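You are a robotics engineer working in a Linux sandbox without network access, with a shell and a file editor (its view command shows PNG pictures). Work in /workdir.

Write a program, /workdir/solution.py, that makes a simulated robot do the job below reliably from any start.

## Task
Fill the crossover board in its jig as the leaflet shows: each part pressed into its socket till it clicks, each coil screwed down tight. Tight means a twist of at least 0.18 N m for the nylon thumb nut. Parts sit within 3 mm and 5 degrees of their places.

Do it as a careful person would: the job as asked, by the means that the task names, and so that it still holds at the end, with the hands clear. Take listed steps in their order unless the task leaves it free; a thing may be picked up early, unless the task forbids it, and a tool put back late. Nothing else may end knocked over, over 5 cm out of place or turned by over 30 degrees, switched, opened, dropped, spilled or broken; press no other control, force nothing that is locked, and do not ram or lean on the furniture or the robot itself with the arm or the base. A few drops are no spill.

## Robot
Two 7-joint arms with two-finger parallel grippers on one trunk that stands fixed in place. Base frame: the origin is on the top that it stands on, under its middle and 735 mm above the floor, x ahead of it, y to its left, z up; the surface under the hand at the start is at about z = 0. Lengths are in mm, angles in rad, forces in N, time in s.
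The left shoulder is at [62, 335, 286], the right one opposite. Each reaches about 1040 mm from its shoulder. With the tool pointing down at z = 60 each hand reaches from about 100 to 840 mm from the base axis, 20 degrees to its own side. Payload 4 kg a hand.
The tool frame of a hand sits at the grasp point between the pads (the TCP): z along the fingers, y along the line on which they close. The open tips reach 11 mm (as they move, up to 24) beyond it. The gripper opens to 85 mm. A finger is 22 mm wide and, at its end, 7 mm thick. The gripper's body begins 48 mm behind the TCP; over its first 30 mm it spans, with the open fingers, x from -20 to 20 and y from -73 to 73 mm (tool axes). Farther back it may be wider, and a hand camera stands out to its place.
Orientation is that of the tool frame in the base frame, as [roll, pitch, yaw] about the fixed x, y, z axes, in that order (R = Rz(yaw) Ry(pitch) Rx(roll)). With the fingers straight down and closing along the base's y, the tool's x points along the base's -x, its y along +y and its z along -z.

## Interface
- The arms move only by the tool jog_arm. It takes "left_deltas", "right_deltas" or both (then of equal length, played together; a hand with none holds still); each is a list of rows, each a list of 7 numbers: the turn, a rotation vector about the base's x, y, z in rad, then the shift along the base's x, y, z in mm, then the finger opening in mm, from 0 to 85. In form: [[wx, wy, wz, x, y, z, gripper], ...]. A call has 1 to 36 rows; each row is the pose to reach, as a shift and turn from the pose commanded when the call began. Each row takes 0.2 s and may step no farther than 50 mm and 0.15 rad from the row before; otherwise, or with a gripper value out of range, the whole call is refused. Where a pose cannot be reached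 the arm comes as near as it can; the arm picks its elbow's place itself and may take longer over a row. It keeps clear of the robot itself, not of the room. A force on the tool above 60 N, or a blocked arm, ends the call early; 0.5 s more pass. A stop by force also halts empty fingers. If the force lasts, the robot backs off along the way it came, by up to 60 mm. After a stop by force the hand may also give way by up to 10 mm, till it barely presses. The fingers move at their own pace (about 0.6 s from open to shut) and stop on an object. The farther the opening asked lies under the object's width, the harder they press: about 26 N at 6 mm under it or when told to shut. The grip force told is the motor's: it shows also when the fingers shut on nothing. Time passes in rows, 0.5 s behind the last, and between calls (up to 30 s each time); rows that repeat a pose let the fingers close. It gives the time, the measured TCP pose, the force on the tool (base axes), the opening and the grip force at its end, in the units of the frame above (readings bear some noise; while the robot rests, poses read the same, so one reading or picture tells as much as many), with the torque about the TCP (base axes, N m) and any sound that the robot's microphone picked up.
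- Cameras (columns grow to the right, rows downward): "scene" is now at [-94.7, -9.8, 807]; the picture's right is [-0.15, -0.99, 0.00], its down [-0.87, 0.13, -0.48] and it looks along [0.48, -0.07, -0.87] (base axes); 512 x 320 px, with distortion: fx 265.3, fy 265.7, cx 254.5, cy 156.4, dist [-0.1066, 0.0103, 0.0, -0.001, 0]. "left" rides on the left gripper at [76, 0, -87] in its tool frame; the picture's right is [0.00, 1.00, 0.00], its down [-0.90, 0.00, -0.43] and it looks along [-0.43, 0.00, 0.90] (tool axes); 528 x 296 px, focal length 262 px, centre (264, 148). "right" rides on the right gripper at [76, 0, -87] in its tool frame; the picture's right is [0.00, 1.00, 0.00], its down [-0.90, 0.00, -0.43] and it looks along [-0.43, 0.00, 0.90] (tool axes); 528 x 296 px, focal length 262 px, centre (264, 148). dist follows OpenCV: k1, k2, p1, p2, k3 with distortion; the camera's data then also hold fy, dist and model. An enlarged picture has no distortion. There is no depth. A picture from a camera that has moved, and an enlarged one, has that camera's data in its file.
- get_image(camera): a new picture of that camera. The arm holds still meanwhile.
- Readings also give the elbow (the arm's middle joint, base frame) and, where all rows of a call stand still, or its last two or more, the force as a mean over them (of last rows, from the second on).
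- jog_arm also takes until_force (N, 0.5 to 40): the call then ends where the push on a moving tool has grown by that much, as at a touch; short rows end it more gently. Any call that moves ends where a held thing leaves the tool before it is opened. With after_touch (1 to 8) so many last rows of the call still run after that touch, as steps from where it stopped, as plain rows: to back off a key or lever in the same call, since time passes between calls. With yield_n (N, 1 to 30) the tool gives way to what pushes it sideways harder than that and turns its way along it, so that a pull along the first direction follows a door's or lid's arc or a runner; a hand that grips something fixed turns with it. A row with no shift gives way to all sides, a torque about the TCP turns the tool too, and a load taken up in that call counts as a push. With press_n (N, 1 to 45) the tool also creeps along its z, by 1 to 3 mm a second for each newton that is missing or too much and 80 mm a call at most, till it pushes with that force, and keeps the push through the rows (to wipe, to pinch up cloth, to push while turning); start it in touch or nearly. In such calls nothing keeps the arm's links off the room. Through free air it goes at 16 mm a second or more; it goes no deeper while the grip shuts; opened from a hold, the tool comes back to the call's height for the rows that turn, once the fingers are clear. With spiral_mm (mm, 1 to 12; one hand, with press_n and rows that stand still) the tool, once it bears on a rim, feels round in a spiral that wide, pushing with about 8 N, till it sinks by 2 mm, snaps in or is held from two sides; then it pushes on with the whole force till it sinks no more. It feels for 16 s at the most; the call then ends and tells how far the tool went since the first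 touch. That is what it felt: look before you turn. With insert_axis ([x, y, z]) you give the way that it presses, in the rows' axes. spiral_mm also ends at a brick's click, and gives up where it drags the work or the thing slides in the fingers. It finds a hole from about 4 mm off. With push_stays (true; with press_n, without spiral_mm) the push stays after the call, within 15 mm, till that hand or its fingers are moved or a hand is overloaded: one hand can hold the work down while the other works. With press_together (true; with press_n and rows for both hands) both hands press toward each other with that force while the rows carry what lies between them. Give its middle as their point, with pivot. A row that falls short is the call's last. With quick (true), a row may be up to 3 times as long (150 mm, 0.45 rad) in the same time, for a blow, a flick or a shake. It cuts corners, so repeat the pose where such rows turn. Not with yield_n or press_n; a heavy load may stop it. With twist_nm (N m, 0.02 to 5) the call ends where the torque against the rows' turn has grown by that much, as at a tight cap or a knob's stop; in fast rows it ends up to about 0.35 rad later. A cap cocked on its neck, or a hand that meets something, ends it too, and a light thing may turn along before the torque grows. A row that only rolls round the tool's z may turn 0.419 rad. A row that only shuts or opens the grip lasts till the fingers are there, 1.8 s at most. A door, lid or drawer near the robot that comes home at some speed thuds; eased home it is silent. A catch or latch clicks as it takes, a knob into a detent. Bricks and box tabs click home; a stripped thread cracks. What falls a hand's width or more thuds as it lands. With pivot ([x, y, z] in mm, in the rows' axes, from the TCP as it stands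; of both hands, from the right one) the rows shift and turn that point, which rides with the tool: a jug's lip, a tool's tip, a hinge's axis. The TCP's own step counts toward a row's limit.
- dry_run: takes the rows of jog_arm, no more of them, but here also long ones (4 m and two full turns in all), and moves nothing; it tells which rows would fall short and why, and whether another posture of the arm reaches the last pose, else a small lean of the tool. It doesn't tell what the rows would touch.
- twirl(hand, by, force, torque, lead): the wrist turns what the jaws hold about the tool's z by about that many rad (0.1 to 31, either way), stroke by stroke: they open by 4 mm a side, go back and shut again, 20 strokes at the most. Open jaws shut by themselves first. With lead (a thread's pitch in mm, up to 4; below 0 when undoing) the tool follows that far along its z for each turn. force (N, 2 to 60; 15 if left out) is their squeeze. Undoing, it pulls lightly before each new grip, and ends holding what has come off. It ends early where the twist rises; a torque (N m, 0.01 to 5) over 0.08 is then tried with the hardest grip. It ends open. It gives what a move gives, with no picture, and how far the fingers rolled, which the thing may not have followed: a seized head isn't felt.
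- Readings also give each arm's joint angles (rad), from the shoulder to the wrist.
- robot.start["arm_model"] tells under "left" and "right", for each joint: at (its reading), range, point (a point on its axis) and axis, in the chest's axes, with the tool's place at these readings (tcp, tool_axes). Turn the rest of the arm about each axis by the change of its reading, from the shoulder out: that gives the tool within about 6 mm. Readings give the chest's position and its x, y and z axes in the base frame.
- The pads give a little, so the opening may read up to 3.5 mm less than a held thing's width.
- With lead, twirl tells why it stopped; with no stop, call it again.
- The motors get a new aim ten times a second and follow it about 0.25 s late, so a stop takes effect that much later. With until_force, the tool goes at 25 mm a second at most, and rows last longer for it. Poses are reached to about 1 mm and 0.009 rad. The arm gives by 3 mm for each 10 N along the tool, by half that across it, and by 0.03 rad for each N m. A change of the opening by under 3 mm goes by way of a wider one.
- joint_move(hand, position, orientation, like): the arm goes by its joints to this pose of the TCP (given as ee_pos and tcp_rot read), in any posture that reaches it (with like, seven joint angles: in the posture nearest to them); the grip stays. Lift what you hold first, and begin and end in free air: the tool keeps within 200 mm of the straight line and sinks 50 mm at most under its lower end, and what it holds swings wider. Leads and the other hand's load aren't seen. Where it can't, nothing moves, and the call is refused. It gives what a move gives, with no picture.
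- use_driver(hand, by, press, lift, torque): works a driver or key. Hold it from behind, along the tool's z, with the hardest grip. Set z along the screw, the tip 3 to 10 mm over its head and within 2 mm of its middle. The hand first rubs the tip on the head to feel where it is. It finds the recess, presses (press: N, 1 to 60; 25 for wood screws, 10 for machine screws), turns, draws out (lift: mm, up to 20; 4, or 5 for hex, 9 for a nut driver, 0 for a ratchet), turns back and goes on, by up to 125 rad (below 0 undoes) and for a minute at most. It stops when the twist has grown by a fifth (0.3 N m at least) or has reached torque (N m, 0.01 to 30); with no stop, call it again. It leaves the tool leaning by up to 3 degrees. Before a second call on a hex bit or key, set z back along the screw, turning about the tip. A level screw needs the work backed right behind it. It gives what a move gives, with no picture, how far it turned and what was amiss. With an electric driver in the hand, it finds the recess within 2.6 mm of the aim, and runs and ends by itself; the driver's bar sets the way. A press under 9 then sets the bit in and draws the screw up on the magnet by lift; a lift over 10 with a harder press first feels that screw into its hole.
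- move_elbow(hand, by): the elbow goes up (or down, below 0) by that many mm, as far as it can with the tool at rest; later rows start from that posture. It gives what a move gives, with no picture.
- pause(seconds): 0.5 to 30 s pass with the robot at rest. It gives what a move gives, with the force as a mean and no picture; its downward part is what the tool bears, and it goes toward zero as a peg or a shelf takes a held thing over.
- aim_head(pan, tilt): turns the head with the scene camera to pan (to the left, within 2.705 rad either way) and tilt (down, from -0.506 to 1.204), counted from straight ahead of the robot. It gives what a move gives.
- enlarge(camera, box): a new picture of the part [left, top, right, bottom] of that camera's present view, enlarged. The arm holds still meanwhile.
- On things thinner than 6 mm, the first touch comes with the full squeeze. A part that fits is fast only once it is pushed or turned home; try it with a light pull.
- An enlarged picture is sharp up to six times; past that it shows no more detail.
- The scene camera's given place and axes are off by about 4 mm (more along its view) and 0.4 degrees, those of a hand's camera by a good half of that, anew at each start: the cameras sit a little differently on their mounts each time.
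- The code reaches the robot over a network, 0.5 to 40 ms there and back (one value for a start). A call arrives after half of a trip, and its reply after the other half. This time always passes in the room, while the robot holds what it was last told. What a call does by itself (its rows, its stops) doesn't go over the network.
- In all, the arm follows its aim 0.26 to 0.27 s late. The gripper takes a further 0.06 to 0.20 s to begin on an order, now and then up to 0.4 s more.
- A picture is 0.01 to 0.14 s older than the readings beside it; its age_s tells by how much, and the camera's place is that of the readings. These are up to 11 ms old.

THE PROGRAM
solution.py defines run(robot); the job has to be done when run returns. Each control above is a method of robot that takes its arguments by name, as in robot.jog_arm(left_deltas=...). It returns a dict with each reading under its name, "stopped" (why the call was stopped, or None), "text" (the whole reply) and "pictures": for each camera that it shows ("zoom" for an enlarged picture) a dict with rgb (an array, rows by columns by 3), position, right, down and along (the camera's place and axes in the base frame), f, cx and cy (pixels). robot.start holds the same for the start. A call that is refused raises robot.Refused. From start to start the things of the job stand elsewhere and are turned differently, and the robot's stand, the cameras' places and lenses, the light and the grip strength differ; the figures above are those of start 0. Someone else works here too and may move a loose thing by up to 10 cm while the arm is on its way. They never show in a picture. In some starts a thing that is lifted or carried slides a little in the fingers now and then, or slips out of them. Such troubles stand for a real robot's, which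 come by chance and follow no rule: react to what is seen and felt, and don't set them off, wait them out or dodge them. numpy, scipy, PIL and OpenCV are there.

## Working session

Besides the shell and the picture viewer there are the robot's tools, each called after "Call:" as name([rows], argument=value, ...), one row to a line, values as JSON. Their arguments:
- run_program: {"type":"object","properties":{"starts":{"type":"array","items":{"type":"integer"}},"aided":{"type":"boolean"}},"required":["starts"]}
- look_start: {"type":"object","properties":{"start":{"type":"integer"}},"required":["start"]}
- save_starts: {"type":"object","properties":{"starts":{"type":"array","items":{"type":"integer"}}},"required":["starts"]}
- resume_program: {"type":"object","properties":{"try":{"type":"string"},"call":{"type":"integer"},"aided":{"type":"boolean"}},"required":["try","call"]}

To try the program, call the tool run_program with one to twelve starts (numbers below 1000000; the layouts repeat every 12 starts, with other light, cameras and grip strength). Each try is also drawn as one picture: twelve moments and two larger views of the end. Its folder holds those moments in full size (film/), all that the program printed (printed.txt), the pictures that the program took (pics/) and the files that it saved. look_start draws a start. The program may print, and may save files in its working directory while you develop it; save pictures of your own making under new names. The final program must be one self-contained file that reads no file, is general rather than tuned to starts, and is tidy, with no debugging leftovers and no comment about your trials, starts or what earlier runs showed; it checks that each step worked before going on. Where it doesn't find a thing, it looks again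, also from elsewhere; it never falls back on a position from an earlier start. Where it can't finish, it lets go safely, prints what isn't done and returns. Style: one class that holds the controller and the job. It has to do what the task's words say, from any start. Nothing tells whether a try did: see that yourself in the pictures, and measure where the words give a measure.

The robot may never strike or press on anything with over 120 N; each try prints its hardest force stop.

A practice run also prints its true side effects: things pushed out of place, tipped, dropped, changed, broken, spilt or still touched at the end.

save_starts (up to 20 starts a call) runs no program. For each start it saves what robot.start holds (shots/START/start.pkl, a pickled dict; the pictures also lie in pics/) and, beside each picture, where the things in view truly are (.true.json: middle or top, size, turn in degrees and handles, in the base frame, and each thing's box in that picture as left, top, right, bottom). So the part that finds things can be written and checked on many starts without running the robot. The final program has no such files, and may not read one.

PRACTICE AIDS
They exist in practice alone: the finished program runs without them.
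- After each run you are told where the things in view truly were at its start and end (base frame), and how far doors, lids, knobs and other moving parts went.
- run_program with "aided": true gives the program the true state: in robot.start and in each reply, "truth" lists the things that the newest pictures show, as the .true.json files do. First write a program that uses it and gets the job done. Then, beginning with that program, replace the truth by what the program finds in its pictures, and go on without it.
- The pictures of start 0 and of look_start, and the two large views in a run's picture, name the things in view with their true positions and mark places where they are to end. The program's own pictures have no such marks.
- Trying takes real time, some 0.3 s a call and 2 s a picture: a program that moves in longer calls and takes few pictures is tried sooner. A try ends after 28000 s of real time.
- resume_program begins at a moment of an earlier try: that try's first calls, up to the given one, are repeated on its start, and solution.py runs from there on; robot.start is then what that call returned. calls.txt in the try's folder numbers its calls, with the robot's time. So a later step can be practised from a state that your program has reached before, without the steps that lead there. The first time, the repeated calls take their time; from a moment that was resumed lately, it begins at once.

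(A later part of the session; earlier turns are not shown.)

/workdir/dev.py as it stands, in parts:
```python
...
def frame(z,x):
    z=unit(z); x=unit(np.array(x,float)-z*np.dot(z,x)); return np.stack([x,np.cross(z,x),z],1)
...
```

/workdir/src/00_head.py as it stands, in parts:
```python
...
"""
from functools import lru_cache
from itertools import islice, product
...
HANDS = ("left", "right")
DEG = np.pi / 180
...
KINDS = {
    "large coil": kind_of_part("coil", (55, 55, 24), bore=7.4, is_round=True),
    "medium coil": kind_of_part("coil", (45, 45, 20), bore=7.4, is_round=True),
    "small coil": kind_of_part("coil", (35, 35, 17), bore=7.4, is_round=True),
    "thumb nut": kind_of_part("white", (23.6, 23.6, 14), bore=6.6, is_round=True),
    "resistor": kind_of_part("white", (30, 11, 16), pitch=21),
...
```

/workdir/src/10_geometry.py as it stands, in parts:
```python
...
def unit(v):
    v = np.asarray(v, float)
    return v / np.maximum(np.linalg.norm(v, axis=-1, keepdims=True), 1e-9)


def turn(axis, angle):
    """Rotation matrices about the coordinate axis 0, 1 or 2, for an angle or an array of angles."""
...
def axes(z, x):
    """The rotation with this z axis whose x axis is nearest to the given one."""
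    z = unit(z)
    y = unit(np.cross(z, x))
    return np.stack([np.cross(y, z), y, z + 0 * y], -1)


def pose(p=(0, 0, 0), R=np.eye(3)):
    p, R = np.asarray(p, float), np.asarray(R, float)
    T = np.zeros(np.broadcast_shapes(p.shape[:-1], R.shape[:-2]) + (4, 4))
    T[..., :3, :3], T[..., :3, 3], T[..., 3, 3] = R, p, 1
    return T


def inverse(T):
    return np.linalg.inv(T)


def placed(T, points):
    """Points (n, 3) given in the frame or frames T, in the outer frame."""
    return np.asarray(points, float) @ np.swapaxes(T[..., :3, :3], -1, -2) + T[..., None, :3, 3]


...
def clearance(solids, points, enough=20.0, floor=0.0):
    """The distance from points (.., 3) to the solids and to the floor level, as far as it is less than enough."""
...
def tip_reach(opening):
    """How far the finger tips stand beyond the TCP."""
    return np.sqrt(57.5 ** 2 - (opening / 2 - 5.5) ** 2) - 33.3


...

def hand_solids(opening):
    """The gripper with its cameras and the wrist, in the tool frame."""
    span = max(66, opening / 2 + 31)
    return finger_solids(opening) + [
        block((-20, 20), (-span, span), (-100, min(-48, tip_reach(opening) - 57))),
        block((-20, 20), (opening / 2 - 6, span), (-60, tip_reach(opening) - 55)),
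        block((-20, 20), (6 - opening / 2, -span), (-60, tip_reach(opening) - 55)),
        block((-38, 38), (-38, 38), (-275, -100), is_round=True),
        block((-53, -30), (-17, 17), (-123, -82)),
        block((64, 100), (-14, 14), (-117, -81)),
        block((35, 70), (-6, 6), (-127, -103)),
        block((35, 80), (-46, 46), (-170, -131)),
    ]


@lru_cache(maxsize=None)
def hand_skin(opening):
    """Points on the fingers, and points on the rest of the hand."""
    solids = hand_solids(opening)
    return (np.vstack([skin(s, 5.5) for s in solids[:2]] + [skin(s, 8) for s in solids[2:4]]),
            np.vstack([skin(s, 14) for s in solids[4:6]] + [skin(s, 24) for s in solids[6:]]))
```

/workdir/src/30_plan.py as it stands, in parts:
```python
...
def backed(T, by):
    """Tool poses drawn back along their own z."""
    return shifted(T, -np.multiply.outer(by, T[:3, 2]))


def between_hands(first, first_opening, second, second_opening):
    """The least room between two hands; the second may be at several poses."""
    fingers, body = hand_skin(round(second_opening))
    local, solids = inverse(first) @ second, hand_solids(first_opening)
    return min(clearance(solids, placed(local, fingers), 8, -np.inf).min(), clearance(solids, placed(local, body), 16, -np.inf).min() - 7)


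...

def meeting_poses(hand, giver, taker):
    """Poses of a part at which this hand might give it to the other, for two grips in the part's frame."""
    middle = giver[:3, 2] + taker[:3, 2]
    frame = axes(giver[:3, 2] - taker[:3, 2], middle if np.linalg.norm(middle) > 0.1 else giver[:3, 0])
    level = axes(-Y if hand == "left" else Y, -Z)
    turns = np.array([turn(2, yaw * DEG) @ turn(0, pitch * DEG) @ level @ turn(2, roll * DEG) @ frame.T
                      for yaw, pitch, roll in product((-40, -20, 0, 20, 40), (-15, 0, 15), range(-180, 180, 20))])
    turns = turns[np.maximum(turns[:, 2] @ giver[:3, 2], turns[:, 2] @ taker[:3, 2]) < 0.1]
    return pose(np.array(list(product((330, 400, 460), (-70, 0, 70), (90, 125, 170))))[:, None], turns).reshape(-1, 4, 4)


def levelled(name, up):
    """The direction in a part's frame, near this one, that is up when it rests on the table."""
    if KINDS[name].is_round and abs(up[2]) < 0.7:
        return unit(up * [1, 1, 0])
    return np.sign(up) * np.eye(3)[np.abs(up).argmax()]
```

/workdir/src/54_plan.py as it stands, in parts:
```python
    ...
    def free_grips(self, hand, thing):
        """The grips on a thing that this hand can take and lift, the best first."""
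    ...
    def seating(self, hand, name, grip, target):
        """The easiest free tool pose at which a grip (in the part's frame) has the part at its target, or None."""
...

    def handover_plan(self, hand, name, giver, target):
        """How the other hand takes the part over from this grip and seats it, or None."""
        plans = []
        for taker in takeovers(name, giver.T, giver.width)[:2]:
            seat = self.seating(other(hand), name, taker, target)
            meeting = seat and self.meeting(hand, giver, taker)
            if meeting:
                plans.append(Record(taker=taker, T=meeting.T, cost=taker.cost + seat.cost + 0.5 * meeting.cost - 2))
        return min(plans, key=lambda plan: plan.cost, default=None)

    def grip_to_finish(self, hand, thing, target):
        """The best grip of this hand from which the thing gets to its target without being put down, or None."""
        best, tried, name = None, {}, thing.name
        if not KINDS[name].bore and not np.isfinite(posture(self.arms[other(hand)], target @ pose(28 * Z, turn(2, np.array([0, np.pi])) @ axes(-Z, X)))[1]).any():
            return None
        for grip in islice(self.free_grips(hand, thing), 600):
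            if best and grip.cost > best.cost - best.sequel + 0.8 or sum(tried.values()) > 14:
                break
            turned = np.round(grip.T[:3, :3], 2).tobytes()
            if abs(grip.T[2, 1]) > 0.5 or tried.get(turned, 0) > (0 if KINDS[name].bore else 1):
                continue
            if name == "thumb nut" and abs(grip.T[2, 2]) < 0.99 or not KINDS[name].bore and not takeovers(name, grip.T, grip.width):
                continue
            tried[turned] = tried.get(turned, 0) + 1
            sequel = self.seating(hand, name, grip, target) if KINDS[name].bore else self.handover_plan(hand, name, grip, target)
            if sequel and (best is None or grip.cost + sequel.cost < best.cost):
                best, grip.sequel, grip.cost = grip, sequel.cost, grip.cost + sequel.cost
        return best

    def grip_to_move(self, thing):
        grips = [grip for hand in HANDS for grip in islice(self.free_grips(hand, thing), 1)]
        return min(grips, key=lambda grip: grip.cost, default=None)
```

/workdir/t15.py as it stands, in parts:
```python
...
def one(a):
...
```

```bash
cd /workdir; cat src/25_colour.py src/27_scene.py; cat x1.py; cat t15.py; cat off.py ev.py
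```

```text
# ---------------------------------------------------------------- finding things by their colours

def new_view(rgb, f, centre, T, blinds=()):
    return Record(rgb=rgb, f=f, centre=np.array(centre, float), T=T, blinds=list(blinds), tensor=None, colours=None)


def plan_view(views, x, y, level, scale=1.0):
    """Views taken from one place, joined and redrawn as if the camera looked straight down."""
    eye = views[0].T[:3, 3]
    plan = new_view(None, scale * (eye[2] - level), scale * np.array([y[1] - eye[1], x[1] - eye[0]]),
                    pose(eye, axes(-Z, -Y)), views[0].blinds)
    points = on_level(plan, np.stack(np.meshgrid(*(np.arange(int(scale * np.ptp(r))) for r in (y, x))), -1), level)
    points = points.astype(np.float32)
    rgb, depth = np.zeros(points.shape, np.float32), np.zeros(points.shape[:2], np.float32)
    for view in views:
        pixels = project(view, points)
        inside = np.minimum(pixels, np.array(view.rgb.shape[1::-1]) - 1 - pixels).min(-1)
        shrink = pixels_per_mm(view, points.mean((0, 1))) / scale
        tile = sample(cv2.GaussianBlur(view.rgb, (0, 0), max(0.1, 0.4 * (shrink - 1))), pixels).astype(np.float32) + 1
        shared = (inside > 2) & (depth > 2)
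        if shared.sum() > 500:
            tile *= np.median(rgb[shared] / tile[shared], axis=0)
        rgb[inside > depth] = tile[inside > depth]
        depth = np.maximum(depth, inside)
    plan.rgb, plan.seen = np.clip(rgb, 0, 255).astype(np.uint8), depth > 1
    plan.rgb[~plan.seen] = np.median(plan.rgb[plan.seen], axis=0) if plan.seen.any() else 100
    return plan


def silhouette(view, solids):
    """The pixels that these solids cover."""
    mask = np.zeros(view.rgb.shape[:2], np.uint8)
    for s in solids:
        points = skin(s, s.half[0] / 2 if s.is_round else 2 * s.half.max())
        points = points[(points - view.T[:3, 3]) @ view.T[:3, 2] > 10]
        if len(points) > 2:
            pixels = np.clip(project(view, points), -20000, 20000)
            cv2.fillConvexPoly(mask, cv2.convexHull(np.rint(pixels).astype(np.int32)), 1)
    return mask > 0


def colour_map(view, colour):
    """Where a picture has a colour, from 0 to 1. White, grey and black are told against the table."""
    if view.colours is None:
        rgb = cv2.GaussianBlur(view.rgb.astype(np.float32) / 255, (0, 0), 0.7) + 0.004
        hue, saturation, value = cv2.split(cv2.cvtColor(rgb, cv2.COLOR_RGB2HSV))
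        plain = (saturation < 0.35) & (value > 0.05) & ~silhouette(view, view.blinds)
        table = np.median(rgb[plain], axis=0) if plain.mean() > 0.05 else np.full(3, 0.4, np.float32)
        hue, saturation, value = cv2.split(cv2.cvtColor(rgb * (table.mean() / table * TABLE_TINT) ** 0.8, cv2.COLOR_RGB2HSV))
        step = max(1, round(4 * view.f / abs(view.T[2, 3])))
        coarse = np.where(plain, np.maximum(value, 0.5 * table.max()), table.max())[::step, ::step]
        ground = cv2.medianBlur(np.clip(coarse * 255, 1, 255).astype(np.uint8), 29) / np.float32(255)
        light = value / cv2.resize(ground, value.shape[::-1])
        maps = {name: ((hue - low) % 360 < (high - low) % 360) & (least < saturation) & (saturation <= most) & (light > 0.22)
                for name, (low, high, least, most) in HUES.items()}
        maps["white"] = (saturation < 0.25) & (value > np.minimum(1.5 * value / light, 0.95))
        maps["black"] = (saturation * light < 0.25) * np.clip(3 - 5 * light, 0, 1)
        maps["table"] = (saturation < 0.3) & (light > 0.35) & (light < 1.25)
        maps["coil"] = np.maximum(maps["black"], maps["orange"])
        maps["grey"] = (saturation < 0.25) * np.clip(3 * light - 2.2, 0, 1)
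        view.colours = {name: (255 * np.float32(m)).astype(np.uint8) for name, m in maps.items()}
    return view.colours[colour] / np.float32(255)


def peaks_of(image, least, apart):
    """The pixels of an image's local maxima, the highest first."""
    rows, columns = np.nonzero((image >= cv2.dilate(image, np.ones((5, 5)))) & (image > least))
    found = []
    for k in np.argsort(-image[rows, columns]):
        if all(np.hypot(columns[k] - u, rows[k] - v) > apart for u, v in found):
            found.append((columns[k], rows[k]))
    return found


def enclosure(plan, free, near, far):
    """From how many sides sharp edges, between two distances away, face each pixel."""
    tensor, total = cv2.resize(edge_tensor(plan), None, fx=0.5, fy=0.5, interpolation=cv2.INTER_AREA), 0
    free = cv2.resize(cv2.erode(free.astype(np.uint8), np.ones((5, 5))), tensor.shape[1::-1])
    offsets = 2 * np.stack(np.meshgrid(*[np.arange(-(far // 2) - 1, far // 2 + 2)] * 2), -1)
    for normal in turn(2, np.arange(6) * 30 * DEG)[:, :2, 0].astype(np.float32):
        edges = cv2.GaussianBlur(np.clip(edge_strength(tensor, normal) - 0.25, 0, 1), (0, 0), 0.7)
        edges = np.where(free, edges, 0.45).astype(np.float32)
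        for way in (normal, -normal):
            out, across = offsets @ way, offsets @ [way[1], -way[0]]
            ray = ((near <= out) & (out <= far) & (np.abs(across) < 3)).astype(np.uint8)
            total = total + cv2.dilate(edges, ray, borderType=cv2.BORDER_REPLICATE)
    return cv2.resize(cv2.GaussianBlur(total / 12, (0, 0), 1), plan.rgb.shape[1::-1])


def spots_in(plan, covered):
    """Spots of a part's size in a plan view at one pixel to the mm: colour, place and strength."""
    free, spots = plan.seen & ~covered, []
    taken = np.zeros(free.shape, np.uint8)
    small, large = enclosure(plan, free, 4, 19), enclosure(plan, free, 14, 36)
    for colour in ("black", "yellow", "blue", "red", "green", "orange", "white", "grey"):
        mask, coil = colour_map(plan, colour) * free * (taken == 0), colour == "black"
        strength = cv2.GaussianBlur(mask, (0, 0), 11 if coil else 5) * (large if coil else small)
        if colour == "grey":
            others = cv2.GaussianBlur(np.maximum(taken, colour_map(plan, "wood")), (0, 0), 7)
            strength = small * np.clip(2 * cv2.GaussianBlur(mask, (0, 0), 4), 0, 1) * np.clip(1.1 - 2.2 * others, 0, 1)
        lone = cv2.blur(mask, (91, 91)) < (1 if colour == "grey" else 0.75 if coil else 0.3)
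        for u, v in peaks_of(strength * lone, 0.55 if colour == "grey" else 0.4 if coil else 0.3, 34 if coil else 21):
            spots.append(Record(colour=colour, place=on_level(plan, (u, v), 20 if coil else 10), strength=float(strength[v, u])))
            own = colour_map(plan, "coil") + colour_map(plan, "wood") if coil else colour_map(plan, colour)
            own = cv2.dilate(cv2.morphologyEx((own > 0.5).astype(np.uint8), cv2.MORPH_CLOSE, np.ones((9, 9))), np.ones((5, 5)))
            taken |= cv2.circle(np.zeros_like(taken), (int(u), int(v)), 42 if coil else 24, 1, -1) & own
    return spots


def patches_of(plan, mask, least):
    """The connected patches of a mask that have at least so many pixels, the largest first."""
    mask = cv2.morphologyEx(mask.astype(np.uint8), cv2.MORPH_CLOSE, np.ones((7, 7)))
    count, labels, stats, _ = cv2.connectedComponentsWithStats(cv2.morphologyEx(mask, cv2.MORPH_OPEN, np.ones((9, 9))))
    return [labels == k for k in 1 + np.argsort(-stats[1:, cv2.CC_STAT_AREA]) if stats[k, cv2.CC_STAT_AREA] >= least]


def fit_silhouette(plan, corners, evidence, place, angles):
    """The pose on the table at which a convex body with these corners covers the most evidence."""
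    sums = np.pad(np.cumsum(evidence, axis=1), ((0, 0), (1, 0))).astype(np.float32)
    rows = np.arange(len(sums), dtype=float)

    def standing(v):
        return pose((v[0], v[1], place[2]), turn(2, v[2] / 150))

    def lack(v):
        hull = cv2.convexHull(project(plan, placed(standing(v), corners)).astype(np.float32))[:, 0]
        a, b = hull, np.roll(hull, 1, axis=0)
        share = (rows[:, None] - a[:, 1]) / (b[:, 1] - a[:, 1] + 1e-6)
        cross = np.where((share >= 0) & (share <= 1), a[:, 0] + share * (b[:, 0] - a[:, 0]), np.nan)
        hit = np.isfinite(cross).any(1)
        if not hit.any():
            return 0.0
        ends = np.stack([np.nanmin(cross[hit], 1), np.nanmax(cross[hit], 1)], 1) + 0.5
        return -float(np.diff(sample(sums, np.stack([ends, rows[hit, None] + 0 * ends], -1))).sum())

    starts = [np.array([place[0], place[1], 150 * angle]) for angle in angles]
    fits = [minimize(lack, v, method="Nelder-Mead", options=dict(initial_simplex=v + 20 * np.eye(4, 3), xatol=0.3, fatol=5))
            for v in starts]
    return standing(min(fits, key=lambda fit: fit.fun).x)


def patch_place(plan, patch, level):
    """The middle of a patch, and the direction across its longer side."""
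    middle, size, angle = cv2.minAreaRect(np.argwhere(patch)[:, ::-1].astype(np.float32))
    angle = -(angle + 90 * (size[0] < size[1])) * DEG
    return on_level(plan, middle, level), (angle + np.pi / 2) % np.pi - np.pi / 2


# ---------------------------------------------------------------- the board and what stands round it

def board_solids(T):
    """The board with its sockets and studs, and the cleats of its jig."""
    floor, face = -SOCKET_LEVEL, -SOCKET_HEIGHT
    solids = [block((-74, 94), (-139, 139), (floor, face), T)]
    for (outer, inward), side in product(((-87, 1), (107, -1)), (1, -1)):
        solids += [block((outer, outer + 40 * inward), (139 * side, 152 * side), (floor, floor + 9), T),
                   block((outer, outer + 13 * inward), (112 * side, 152 * side), (floor, floor + 9), T)]
    for name, x, y, angle in SOCKETS:
        length, width = KINDS[name].pitch / 2 + 4.5, KINDS[name].half[1].clip(4, 6)
        solids.append(block((-length, length), (-width, width), (face, 0), T @ pose((x, y, 0), turn(2, angle * DEG))))
    for name, x, y in STUDS:
        solids.append(block((x - 3, x + 3), (y - 3, y + 3), (face, face + 2 * KINDS[name].half[2] + STUD_EXCESS), T, True))
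    return solids


def leaflet_solids(T):
    """The two leaves of the tent that the leaflet forms."""
    front, back, ridge = LEAFLET[::2]
    return [solid(T @ pose((foot + ridge) * [0.5, 0, 0.5], axes(ridge - foot, X)), (3, -foot[1], np.linalg.norm(ridge - foot) / 2))
            for foot in (front, back)]


def find_board(plan):
    """The board's rough pose, or None."""
    teal = colour_map(plan, "teal")
    for patch in patches_of(plan, teal > 0.5, 25000):
        middle, angle = patch_place(plan, patch, SOCKET_LEVEL - SOCKET_HEIGHT)
        corners = np.array(list(product((-70, 90), (-135, 135), [-SOCKET_HEIGHT])), float)
        return fit_silhouette(plan, corners, 2 * np.float32(patch) - 1, middle + [-10, 0, SOCKET_HEIGHT], [angle])
    return None


def find_leaflet(plan, covered):
    """The leaflet's pose, or None: it is the large bright patch beyond the board."""
    value = plan.rgb.min(-1)
    free = plan.seen & ~covered
    bright = (value > np.sqrt(np.prod(np.percentile(value[free], (55, 98))))) & free
    bright = cv2.morphologyEx(bright.astype(np.uint8), cv2.MORPH_OPEN, np.ones((3, 3)))
    for patch in patches_of(plan, cv2.morphologyEx(bright, cv2.MORPH_CLOSE, np.ones((13, 13))), 25000):
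        rows, columns = np.nonzero(patch)
        if rows.min() < 10:
            filled = cv2.fillConvexPoly(np.zeros(patch.shape, np.float32), cv2.convexHull(np.c_[columns, rows]), 1)
            low = rows > rows.max() - 50
            foot = on_level(plan, (np.mean(np.percentile(columns[low], (1, 99))), rows.max()), 0)
            return fit_silhouette(plan, LEAFLET, (2 * filled - 1) * free, foot + [96, 0, 0], [-0.1, 0.1])
    return None


def find_wooden(plan, covered):
    """The racks and cartons in a plan view, each with the evidence for it."""
    wood = cv2.morphologyEx(colour_map(plan, "wood") * (plan.seen & ~covered), cv2.MORPH_CLOSE, np.ones((9, 9)))
    depth = cv2.distanceTransform(np.pad(wood > 0.5, 1).astype(np.uint8), cv2.DIST_L2, 3)[1:-1, 1:-1]
    found = []
    for u, v in peaks_of(cv2.GaussianBlur(depth, (0, 0), 9), 30, 130):
        name = "carton" if depth[v, u] > 66 else "rack"
        height = KINDS[name].half[2]
        middle = np.r_[on_level(plan, (u, v), 1.4 * height)[:2], height]
        if any(distance_to(part_solids(other.name, other.T), middle) < 20 for other in found):
            continue
        coarse, fine = (window(plan, middle, 270, scale) for scale in (0.5, 1))
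        poses = pose(middle, turn(2, np.arange(-45, 46, 3) * DEG))
        fits = [judge(name, [fine], lying_fit(name, [fine], T, (6, 5, 4, 3, 2, 1.5)))
                for T in rough_fits(name, [coarse], poses, grid_of(64, 4), 3, 3)]
        best = max(fits, key=lambda fit: fit.score)
        if best.edges > (0.42 if name == "carton" else 0.55) and best.colour > 0.4:
            found.append(Record(name=name, T=best.T, score=best.score))
    return found


def ring_places():
    return np.vstack([placed(pose((x, y, 0), turn(2, angle * DEG)), np.outer((-0.5, 0.5), KINDS[name].pitch * X))
                      for name, x, y, angle in SOCKETS])


def find_rings(view, board):
    """The pixels of the sockets' gold rings, near where the board's rough pose puts them; nan if not seen."""
    rings, scale, corner = ring_places(), 4, np.array([-90, -160])
    grid = np.stack(np.meshgrid(*(c + np.arange(n * scale) / scale for c, n in zip(corner, (140, 320))), [0]), -1)
    points = placed(board, grid.reshape(-1, 3)).reshape(grid.shape[:2] + (3,))
    gold = cv2.remap(view.rgb @ np.float32([0.5, 0.5, -0.7]), project(view, points).astype(np.float32), None, cv2.INTER_CUBIC)
    radius = np.hypot(*np.meshgrid(*[np.arange(-13, 14) / scale] * 2))
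    match = cv2.matchTemplate(gold, np.float32(np.exp(-((radius - 1.9) / 0.7) ** 2)), cv2.TM_CCOEFF_NORMED)
    match = np.pad(match, 13)
    loose, reach, best = cv2.dilate(np.maximum(match, 0) ** 2, np.ones((7, 7))), 22 * scale, (0, None)
    for angle in np.arange(-3, 3.1, 0.5) * DEG:
        at = np.rint(((rings @ turn(2, angle).T)[:, :2] - corner) * scale).astype(int)
        total = sum(loose[v - reach:v + reach, u - reach:u + reach] for u, v in at)
        _, score, _, shift = cv2.minMaxLoc(cv2.blur(total, (5, 5)))
        best = max(best, (score, at + shift - reach), key=lambda pair: pair[0])
    pixels = np.full((len(rings), 2), np.nan)
    for k, (u, v) in enumerate(best[1] if best[0] > 4 else ()):
        _, score, _, (i, j) = cv2.minMaxLoc(match[v - 7:v + 8, u - 7:u + 8])
        if score > 0.6 and 0 < min(i, j) and max(i, j) < 14:
            u, v = u + i - 7, v + j - 7
            fine = [(a - c) / (2 * (a + c - 2 * b)) for a, b, c in (match[v, u - 1:u + 2], match[v - 1:v + 2, u])]
            pixels[k] = project(view, placed(board, [np.r_[corner + np.add((u, v), fine) / scale, 0]]))[0]
    pixels[hidden(view.blinds, placed(board, rings), view.T[:3, 3], 4)] = np.nan
    return pixels


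def nudged(T, v):
    """A pose shifted by v[:3] and turned by v[3:] thousandths of a rad, in its own frame."""
    return T @ pose(v[:3], spin(v[3:] / 1000))


def calibrate(sightings, board):
    """The board's pose and how each camera is off its given place, from sightings (camera, view, ring pixels)."""
    cameras, rings = sorted({camera for camera, _, _ in sightings}), ring_places()
    board = pose(np.r_[board[:2, 3], SOCKET_LEVEL], board[:3, :3])
    spread = np.vstack([[30, 30, 0.15, 1, 1, 50]] + [[3, 3, 3, 5, 5, 5]] * len(cameras) + [[0.12] * 3 + [0.5] * 3] * len(sightings))

    def misses(x):
        x, result = x.reshape(-1, 6), [x / spread.ravel()]
        points = placed(nudged(board, x[0]), rings)
        for (camera, view, pixels), jitter in zip(sightings, x[1 + len(cameras):]):
            T = nudged(nudged(view.T, x[1 + cameras.index(camera)]), jitter)
            result.append(np.nan_to_num(project(Record(T=T, f=view.f, centre=view.centre), points) - pixels).ravel() / 0.08)
        return np.concatenate(result)

    x = np.zeros(spread.size)
    for loss in ("linear", "soft_l1"):
        x = least_squares(misses, x, loss=loss, f_scale=2, x_scale=spread.ravel(), ftol=1e-4).x
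    x = x.reshape(-1, 6)
    return nudged(board, x[0]), {camera: nudged(np.eye(4), v) for camera, v in zip(cameras, x[1:])}


import pickle, time, traceback, resource
def pack(v): return dict(png=cv2.imencode('.png',v.rgb)[1],f=v.f,centre=v.centre,T=v.T,blinds=[(s.T,s.half,s.is_round) for s in v.blinds])
class Dbg(Job):
    log=[]; truth=[]; t0=time.time(); counts={}
    def call(self,control,**a):
        t=time.time(); s0=self.now['time']; r=super().call(control,**a)
        c=self.counts.setdefault(control,[0,0,0]); c[0]+=1; c[1]+=time.time()-t; c[2]+=self.now['time']-s0
        if control=='joint_move' or r.get('stopped') or any('short' in k for k in r): print('  !',control,r.get('stopped'),[v[:150] for k,v in r.items() if 'short' in k])
        t=r.get('truth')
        if t: self.truth.append(t['things'] if isinstance(t,dict) else t)
        return r
    def examine(self,thing):
        v=super().examine(thing); self.log.append(dict(thing=vars(thing).copy(),views=[pack(x) for x in v]))
    def travel(self,hand,goal,*a):
        try: return super().travel(hand,goal,*a)
        except RuntimeError:
            pickle.dump(dict({k:v for k,v in vars(self).items() if k!='robot'},args=(hand,goal,a)),open(f'fail{self.now["time"]:.0f}.pkl','wb')); raise
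    def note_spots(self,plan):
        cv2.imwrite(f'plan{self.now["time"]:03.0f}.jpg',plan.rgb[:,:,::-1]); return super().note_spots(plan)
def run(robot):
    np.set_printoptions(precision=2,suppress=True,linewidth=200)
    j=Dbg(robot)
    try:
        j.find_the_board(); print('board',j.board[:3,3],spin_of(j.board[:3,:3])/DEG,j.now['time'],time.time()-j.t0)
        j.survey(); print('survey',len(j.things),[(f.name,f.T[:2,3].round()) for f in j.fixtures],j.now['time'],time.time()-j.t0)
        todo=[t for t in j.things if t.strength>(.5 if t.colour=='black' else .0)]; here=np.array([0,500,0])
        while todo:
            k=min(range(len(todo)),key=lambda k:np.linalg.norm(todo[k].place-here)); t=todo.pop(k); here=t.place
            try: j.examine(t)
            except RuntimeError as e: print(t.colour,t.place,round(t.strength,2),e)
    except Exception: traceback.print_exc()
    pickle.dump(dict(log=j.log,truth=j.truth,board=j.board,leaflet=j.leaflet,mounts=j.mounts,fixtures=[vars(f) for f in j.fixtures],things=[vars(t) for t in j.things]),open('log.pkl','wb'))
    print({k:np.round(v).astype(int).tolist() for k,v in j.counts.items()},'sim',j.now['time'],'real',round(time.time()-j.t0),'cpu',round(time.process_time()),'MB',resource.getrusage(0).ru_maxrss//1000)
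exec(open('/workdir/ev.py').read())
from multiprocessing import Pool
st=pickle.load(open('shots/0/start.pkl','rb'))
class Rb: start=st
R=pickle.load(open('my/fits.pkl','rb'))
def targets(B):
    out=[(n,B@pose((x,y,KINDS[n].half[2]-7))) for n,x,y in STUDS]+[('thumb nut',B@pose((x,y,2*KINDS[n].half[2]))) for n,x,y in STUDS]
    return out+[(n,B@pose((x,y,KINDS[n].half[2]),turn(2,a*DEG))) for n,x,y,a in SOCKETS]
def world(out):
    L=pickle.load(open(out[0][0]+'/log.pkl','rb')); j=Job(Rb); j.board,j.leaflet=L['board'],L['leaflet']; j.fixtures=[Record(**f) for f in L['fixtures']]
    for r,k,th,F in sorted(out,key=lambda o:-o[3][0]['score']):
        f=Record(**F[0])
        if f.quality>.33 and f.score>30 and all(gap(f.T,t.T)[0]>10 for t in j.things):
            if (r[-2:],k) in (('14',11),('16',27),('17',21)): f=measure(f.name,[unpack(v) for v in L['log'][k]['views']],th['place'])
            j.things.append(Record(name=f.name,T=f.T,place=f.T[:3,3],colour=th['colour']))
    return j
def one(a):
    out,tr=a
    if not out: return ''
    j=world(out); txt=[f'{out[0][0]} {len(j.things)}']
    for n,tg in targets(j.board):
        c=[t for t in j.things if t.name==n]
        if c:
            t=c[0]; t0=time.time(); G=[g for h in HANDS for g in [j.grip_to_finish(h,t,tg)] if g]; g=min(G,key=lambda g:g.cost,default=None); t1=time.time()-t0
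            m=j.grip_to_move(t) if g is None or g.cost>4 else None
            d=lambda g:f"{g.hand[0]} c{g.cost:.1f} tilt{np.degrees(np.arccos(-(t.T@g.T)[2,2])):.0f} play{(g.opening-g.width)/2:.0f} {'XYZ'[np.abs(g.T[:3,1]).argmax()]}" if g else '-'
            if g is None or g.cost>4 or t1>12: txt.append(f"  {n[:8]:8} {t.place[:2].round()} {t1:.0f}s fin {d(g)} seq{g.sequel if g else 0:.1f} | move {d(m)}")
            j.things=[x for x in j.things if x is not t]
        j.mounted.append(Record(name=n,T=tg))
    return '\n'.join(txt)
if __name__=='__main__':
    t=time.time()
    for s in Pool(2).imap(one,[R[int(a)] for a in sys.argv[1:]] or R): print(s,flush=True)
    print(time.time()-t)
import pickle,glob,time,json
open('/workdir/my/all.py','w').write(''.join(open(f).read() for f in sorted(glob.glob('/workdir/src/*.py')))); exec(compile(open('/workdir/my/all.py').read(),'/workdir/my/all.py','exec'))
np.set_printoptions(precision=2,suppress=True,linewidth=200)
def draw(name,T,v,im=None,col=(0,255,0)):
    im=v.rgb[:,:,::-1].copy() if im is None else im; o=outline(name,T,v,v.blinds)
    for p,w in zip(o.pixels,o.weight):
        if w>0: cv2.circle(im,(int(round(p[0]*8)),int(round(p[1]*8))),10,col if w>.5 else (0,200,255),-1,cv2.LINE_AA,3)
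    return im
def tile(ims,cols,scale=1,out='/workdir/my/a.png'):
    h,w=ims[0].shape[:2]; ims=[cv2.resize(i,(int(w*scale),int(h*scale)),interpolation=cv2.INTER_AREA) for i in ims]
    while len(ims)%cols: ims.append(ims[0]*0)
    cv2.imwrite(out,np.vstack([np.hstack(ims[i:i+cols]) for i in range(0,len(ims),cols)]))
def label(im,t): cv2.putText(im,t,(3,16),0,.55,(0,0,0),3); cv2.putText(im,t,(3,16),0,.55,(0,255,255),1); return im
def big(name,T,v,size=440,mm=26):
    c=project(v,T[:3,3]); s=size/(2*mm*pixels_per_mm(v,T[:3,3])); M=np.array([[s,0,size/2-s*c[0]],[0,s,size/2-s*c[1]]])
    w=Record(**vars(v)); w.rgb=cv2.warpAffine(v.rgb,M,(size,size),flags=cv2.INTER_CUBIC); w.f=v.f*s; w.centre=v.centre*s+M[:,2]
    return draw(name,T,w)
exec(open('/workdir/off.py').read())
import sys
def unpack(d): return new_view(cv2.imdecode(d['png'],1),d['f'],d['centre'],d['T'],[solid(*b) for b in d['blinds']])
TN={'large copper coil':'large coil','medium copper coil':'medium coil','small copper coil':'small coil','ceramic resistor':'resistor','plug-in fuse':'fuse'}
def tname(n): return 'thumb nut' if 'nut' in n else TN.get(n,n)
def truths(L):
    tr=[]
    for t in L['truth']:
        for x in t:
            if not any(y['name']==x['name'] and np.linalg.norm(np.subtract(y['centre'],x['centre']))<6 for y in tr): tr.append(x)
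    return tr
```

```bash
cd /workdir; cat e5.py; grep -n -i "heard\|twist\|torque" runs/008*/printed.txt | head -20; cat t16.py
```

```text
def tipz(g): return np.sqrt(57.5**2-(g/2-5.5)**2)-33.3
OUT=rz(np.pi)@DOWN
def run(robot):
    d=Dev2(robot); T=time.time(); print('clock',T%10000)
    try: exB(d)
    finally: print('real',time.time()-T)
def exA(d):
    d.grip={'left':70,'right':38}
    RL=rz(-.6)@OUT; RR=rz(-.3)@OUT
    d.go(left=([388.4,143.2,75],RL),right=([403.6,-620.5,75],RR))
    d.play({'left':d.linepath('left',[388.4,143.2,21],step=20),'right':d.linepath('right',[403.6,-620.5,27.5],step=20)})
    d.grip={'left':45,'right':14}
    d.play({'left':[d.cmd['left']],'right':[d.cmd['right']]}); d.show('left','shut')
    d.play({'left':d.linepath('left',[388.4,143.2,85]),'right':d.linepath('right',[403.6,-620.5,100])})
    d.zoomat('coil_in','left',d.pose('left')[0]+[0,0,-8],300)
    S=np.array([372,-82.,0])
    d.go(left=(S+[0,0,76],RL)); d.show('left','over'); d.zoomat('coil_in2','left',d.pose('left')[0]+[0,0,-8],300)
    d.move('left',S+[0,0,32],step=5,until_force=6); d.show('left','down')
    d.setgrip('left',68); d.show('left','open')
    d.move('left',S+[0,0,110]); d.zoomat('coil_on','left',S+[0,0,35],200)
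    az=np.arctan2(253,310); RR=rz(az+2.4)@OUT
    d.go(left=([400,250,200],RL),right=(S+[0,0,82],RR)); d.show('right','over')
    d.move('right',S+[0,0,64],step=2,until_force=3); d.show('right','down')
    z=d.pose('right')[0][2]; tot=0
    for k in range(7):
        t=time.time(); n=12; a=.4
        d.grip['right']=14
        path=[(S+[0,0,z-(tot+a*i)/6.283],rz(-a*i)@RR) for i in range(1,n+1)]
        d.play({'right':path},twist_nm=.2); d.show('right',f'stroke{k}'); tot+=a*n
        if d.last['stopped']: break
        d.setgrip('right',32)
        d.play({'right':[(S+[0,0,z-tot/6.283],rz(-a*i)@RR) for i in range(n-1,-1,-1)]}); d.setgrip('right',14); print(time.time()-t,d.last['time'])
    t=time.time(); r=d.call('twirl',hand='right',by=12,lead=1.0,torque=0.3); d.show('right','twirl'); print(time.time()-t)
    d.zoomat('nut_t','right',S+[0,0,50],140)
def mat(p,R):
    T=np.eye(4); T[:3,:3]=R; T[:3,3]=p; return T
def plug(d,n,A,B,P,top,size,zoff,cover,S,xdir,err=(0,0,0)):
    L,Tk,H=size; top=unit([*top,0]); c=np.sqrt(.5); sg=1 if A=='right' else -1
    RP=frame(top,np.cross([0,0,1],top)); TP=mat([*P,Tk/2],RP)
    RA=frame([0,0,-1],-top); pA=TP[:3,3]+top*zoff; pA[2]=2+tipz(L)
    d.grip[A]=L+14; d.grip[B]=Tk+14
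    d.go(**{A:(pA+[0,0,50],RA),B:([400,60+sg*200,220],OUT)}); d.move(A,pA,step=20,hold=1); d.setgrip(A,max(0,L-9)); d.show(A,'shut')
    G=np.linalg.inv(mat(*d.pose(A)))@TP; G[1,3]=0
    d.move(A,pA+[0,0,70]); d.zoomat(n+'A',A,(mat(*d.pose(A))@G)[:3,3],160)
    Hh=np.array([400,0,110.]); zA=np.array([0,sg*c,-c]); zB=np.array([0,-sg*c,-c]); RA=frame(zA,zB); RB=frame(zB,[1,0,0])
    pA=Hh-RA@G[:3,3]; pB=Hh-zB*(H/2-cover+tipz(Tk))
    d.go(**{A:(pA,RA),B:(pB-zB*60,RB)}); d.zoomat(n+'hB',B,Hh,140)
    pB+=d.pose(A)[0]-pA
    d.move(B,pB,step=15,hold=1); d.show(B,'around'); d.setgrip(B,max(0,Tk-9)); d.show(B,'Bshut'); d.show(A,'A')
    GB=np.linalg.inv(mat(*d.pose(B)))@mat(*d.pose(A))@G; GB[1,3]=0
    d.setgrip(A,L+14); d.show(B,'Aopen'); d.move(A,pA-zA*70); d.zoomat(n+'mA',A,Hh,100); d.zoomat(n+'mB',B,Hh,140)
    RB=frame([0,0,-1],xdir); p=np.array([*S,20.7+H/2])-RB@GB[:3,3]+err
    d.go(**{A:([400,-100-sg*350,220],OUT),B:(p+[0,0,40],RB)}); d.move(B,p+[0,0,9],step=15,hold=2); d.show(B,f'over {p}')
    d.zoomat(n+'o',B,[*S,25],140)
    for z in (6,5,4,3,2,1,0,-1,-2,-3,-4,-5,-6):
        d.move(B,p+[0,0,z],hold=2); l=d.last; print(z,np.array(l[B+'_ee_pos'])-p,l[B+'_contact_force'],l[B+'_ft_torque'],[x for x in l['text'].split('\n') if not x.startswith(('left','right','time','chest','head'))])
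        if l[B+'_contact_force'][2]>22: break
    d.zoomat(n+'i',B,[*S,25],140)
    d.move(B,d.pose(B)[0]+[0,0,1.5],hold=2); d.show(B,'pull')
    d.setgrip(B,Tk+10); d.move(B,p+[0,0,80]); d.zoomat(n+'e',B,[*S,25],140)
def exB(d):
    plug(d,'yel','right','left',(191.7,143.1),(1,.01),(32,18,28),-3,18,(315,-132),[1,0,0])
    plug(d,'fuse','right','left',(186.9,-185.1),(-.8,.59),(20,9,16),-12,8,(267,-148),[0,-1,0])
runs/008_start0/printed.txt:29:STOPPED twirl the twist at the wrist rose to the torque asked for
runs/008_start0/printed.txt:30:twirl t 123.5 p [372.3, -81.8, 64.6] rot [-3.138, 0.003, 0.517] F [-0.3, -0.2, 0.2] T [0.01, 0.01, -0.02] op 35.7 gf 0.2 q [0.463, 0.602, -0.286, 1.984, 0.283, 0.595, -0.421] ['fingers rolled: 5.62', 'strokes: 4', 'stopped: the twist at the wrist rose to the torque asked for']
import cProfile,pstats,sys
sys.argv=['']; exec(open('t15.py').read().split("if __name__")[0])
for out,tr in R:
    G=[(k,F[0]['name'],F[0]['T'][:3,3].round(),int(F[0]['score']),round(F[0]['quality'],2),round(F[0]['colour'],2)) for r,k,th,F in out if F[0]['name']=='thumb nut' and F[0]['quality']>.3]
    if out: print(out[0][0][-2:],[(g[0],g[2].tolist(),*map(float,g[3:])) for g in G if g[2][2]!=7 or g[3]<60],len(G))
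j=world(R[0][0]); T=targets(j.board)
def go():
    for n in ('green terminal block','yellow capacitor'):
        t=[t for t in j.things if t.name==n][0]; tg=[x for m,x in T if m==n][0]
        for h in HANDS: j.grip_to_finish(h,t,tg)
cProfile.run('go()','my/prof'); pstats.Stats('my/prof').sort_stats('cumtime').print_stats(12)
```

View /workdir/start0/pics/000_scene.png

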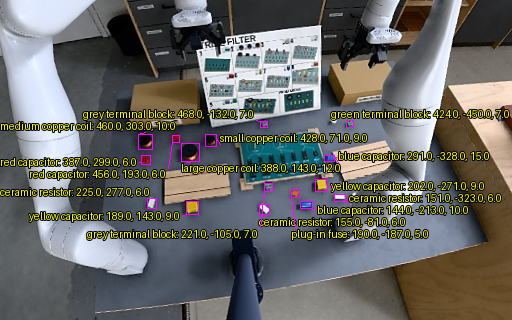

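```bash
cd /workdir; python - <<'E'
import re
p='src/30_plan.py'; s=open(p).read()
a=s.index('def between_hands'); b=s.index('def meeting_poses')
s=s[:a]+'''def clear_of_each_other(giver, width, taker, thickness, margin):
    """Whether the taker can come in and close, and the giver can open and leave. Poses are in the part's frame."""
    tests = ((giver, width, taker, thickness), (giver, width, backed(taker, [0, 10, 25, 55]), thickness + 8),
             (taker, thickness, backed(giver, [0, 10, 25, 55]), width + 9))
    for portion, least in ((0, margin), (1, margin + 7)):
        for still, still_opening, moving, opening in tests:
            points = placed(inverse(still) @ moving, hand_skin(round(opening))[portion])
            if clearance(hand_solids(round(still_opening)), points, least + 0.1, -np.inf).min() < least:
                return False
    return True


def takeovers(name, giver, width, margin=1.7):
    """The deepest grips on a part's top end that keep clear of the giver's grip. Poses are in the part's frame."""
    kind, found = KINDS[name], []
    thickness, height = 2 * kind.half[1:]
    covers = np.arange(min(height - 4, 19), 6.4, -1.1)
    for roll in np.arctan2(giver[1, 1], giver[0, 1]) + np.arange(4) * 90 * DEG if kind.is_round else (0, np.pi):
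        takers = pose(np.outer(height / 2 - covers + tip_reach(thickness), Z), turn(2, roll) @ axes(-Z, X))
        if clear_of_each_other(giver, width, takers[-1], thickness, margin):
            k = bisect_left(takers[:-1], True, key=lambda taker: clear_of_each_other(giver, width, taker, thickness, margin))
            found.append(Record(T=takers[k], width=thickness, cost=25 / covers[k]))
    return sorted(found, key=lambda grip: grip.cost)


'''+s[b:]
a=s.index('def levelled')
s=s[:a]+'''def resting_side(name, grip, up):
    """The direction in a part's frame to turn up for putting it down, and whether it then lies as it should.

    A part lies flat if the grip allows that, and else on the side nearest to its present one.
    """
    kind, back = KINDS[name], -grip[:3, 2]
    flat = unit(back * ([0, 0, 1] if kind.bore else [1, 1, 0] if kind.is_round else [0, 1, 0]))
    if flat @ back > 0.6:
        return flat, True
    if kind.is_round and abs(up[2]) < 0.7:
        return unit(up * [1, 1, 0]), False
    return np.sign(up) * np.eye(3)[np.abs(up).argmax()], False
'''
open(p,'w').write(s)
p='src/10_geometry.py'; s=open(p).read()
s=s.replace('def hand_solids(opening):','@lru_cache(maxsize=None)\ndef hand_solids(opening):')
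open(p,'w').write(s)
p='src/00_head.py'; s=open(p).read()
s=s.replace('from functools','from bisect import bisect_left\nfrom functools')
open(p,'w').write(s)
p='src/54_plan.py'; s=open(p).read()
s=s.replace('''    def handover_plan(self, hand, name, giver, target):
        """How the other hand takes the part over from this grip and seats it, or None."""
        plans = []
        for taker in takeovers(name, giver.T, giver.width)[:2]:''','''    def handover_plan(self, hand, name, giver, takers, target):
        """Which of these grips the other hand takes the part over with, and where, so that it can seat it; or None."""
        plans = []
        for taker in takers[:2]:''')
s=s.replace('''            if name == "thumb nut" and abs(grip.T[2, 2]) < 0.99 or not KINDS[name].bore and not takeovers(name, grip.T, grip.width):
                continue
            tried[turned] = tried.get(turned, 0) + 1
            sequel = self.seating(hand, name, grip, target) if KINDS[name].bore else self.handover_plan(hand, name, grip, target)
''','''            takers = [] if KINDS[name].bore else takeovers(name, grip.T, grip.width)
            if name == "thumb nut" and abs(grip.T[2, 2]) < 0.99 or not KINDS[name].bore and not takers:
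                continue
            tried[turned] = tried.get(turned, 0) + 1
            sequel = self.handover_plan(hand, name, grip, takers, target) if takers else self.seating(hand, name, grip, target)
''')
a=s.index('    def grip_to_move')
s=s[:a]+'''    def grip_to_move(self, thing):
        """The best grip for putting a thing somewhere else, or None."""
        grips = [grip for hand in HANDS for grip in islice(self.free_grips(hand, thing), 25)]
        return min(grips, key=lambda grip: grip.cost - 2 * resting_side(thing.name, grip.T, thing.T[2, :3])[1], default=None)
'''
open(p,'w').write(s)
E
python -V; OMP_NUM_THREADS=1 timeout 550 python t16.py 2>&1 | tail -22
```

```text
Python 3.13.15
Wed Dec 23 00:01:41 2026    my/prof

         6727257 function calls in 12.991 seconds

   Ordered by: cumulative time
   List reduced from 202 to 12 due to restriction <12>

   ncalls  tottime  percall  cumtime  percall filename:lineno(function)
        1    0.000    0.000   12.991   12.991 {built-in method builtins.exec}
        1    0.000    0.000   12.991   12.991 <string>:1(<module>)
        1    0.000    0.000   12.991   12.991 /workdir/t16.py:7(go)
        4    0.014    0.003   12.991    3.248 /workdir/my/all.py:1495(grip_to_finish)
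      981    0.040    0.000    7.566    0.008 /workdir/my/all.py:1425(free_grips)
    12691    3.308    0.000    6.563    0.001 /workdir/my/all.py:173(clearance)
     3366    0.014    0.000    5.309    0.002 /workdir/my/all.py:1145(room)
     1237    0.036    0.000    4.409    0.004 /workdir/my/all.py:311(posture)
       16    0.010    0.001    4.405    0.275 /workdir/my/all.py:1485(handover_plan)
     1237    0.912    0.001    4.371    0.004 /workdir/my/all.py:287(backward)
       32    0.019    0.001    4.100    0.128 /workdir/my/all.py:1469(meeting)
     5272    1.467    0.000    2.478    0.000 /workdir/my/all.py:273(forward)
```

```bash
cd /workdir; cp -r src my/src_bak1; (OMP_NUM_THREADS=1 python t15.py > my/t15.txt 2>&1 &) ; sleep 1; echo ok
```

```text
ok
```

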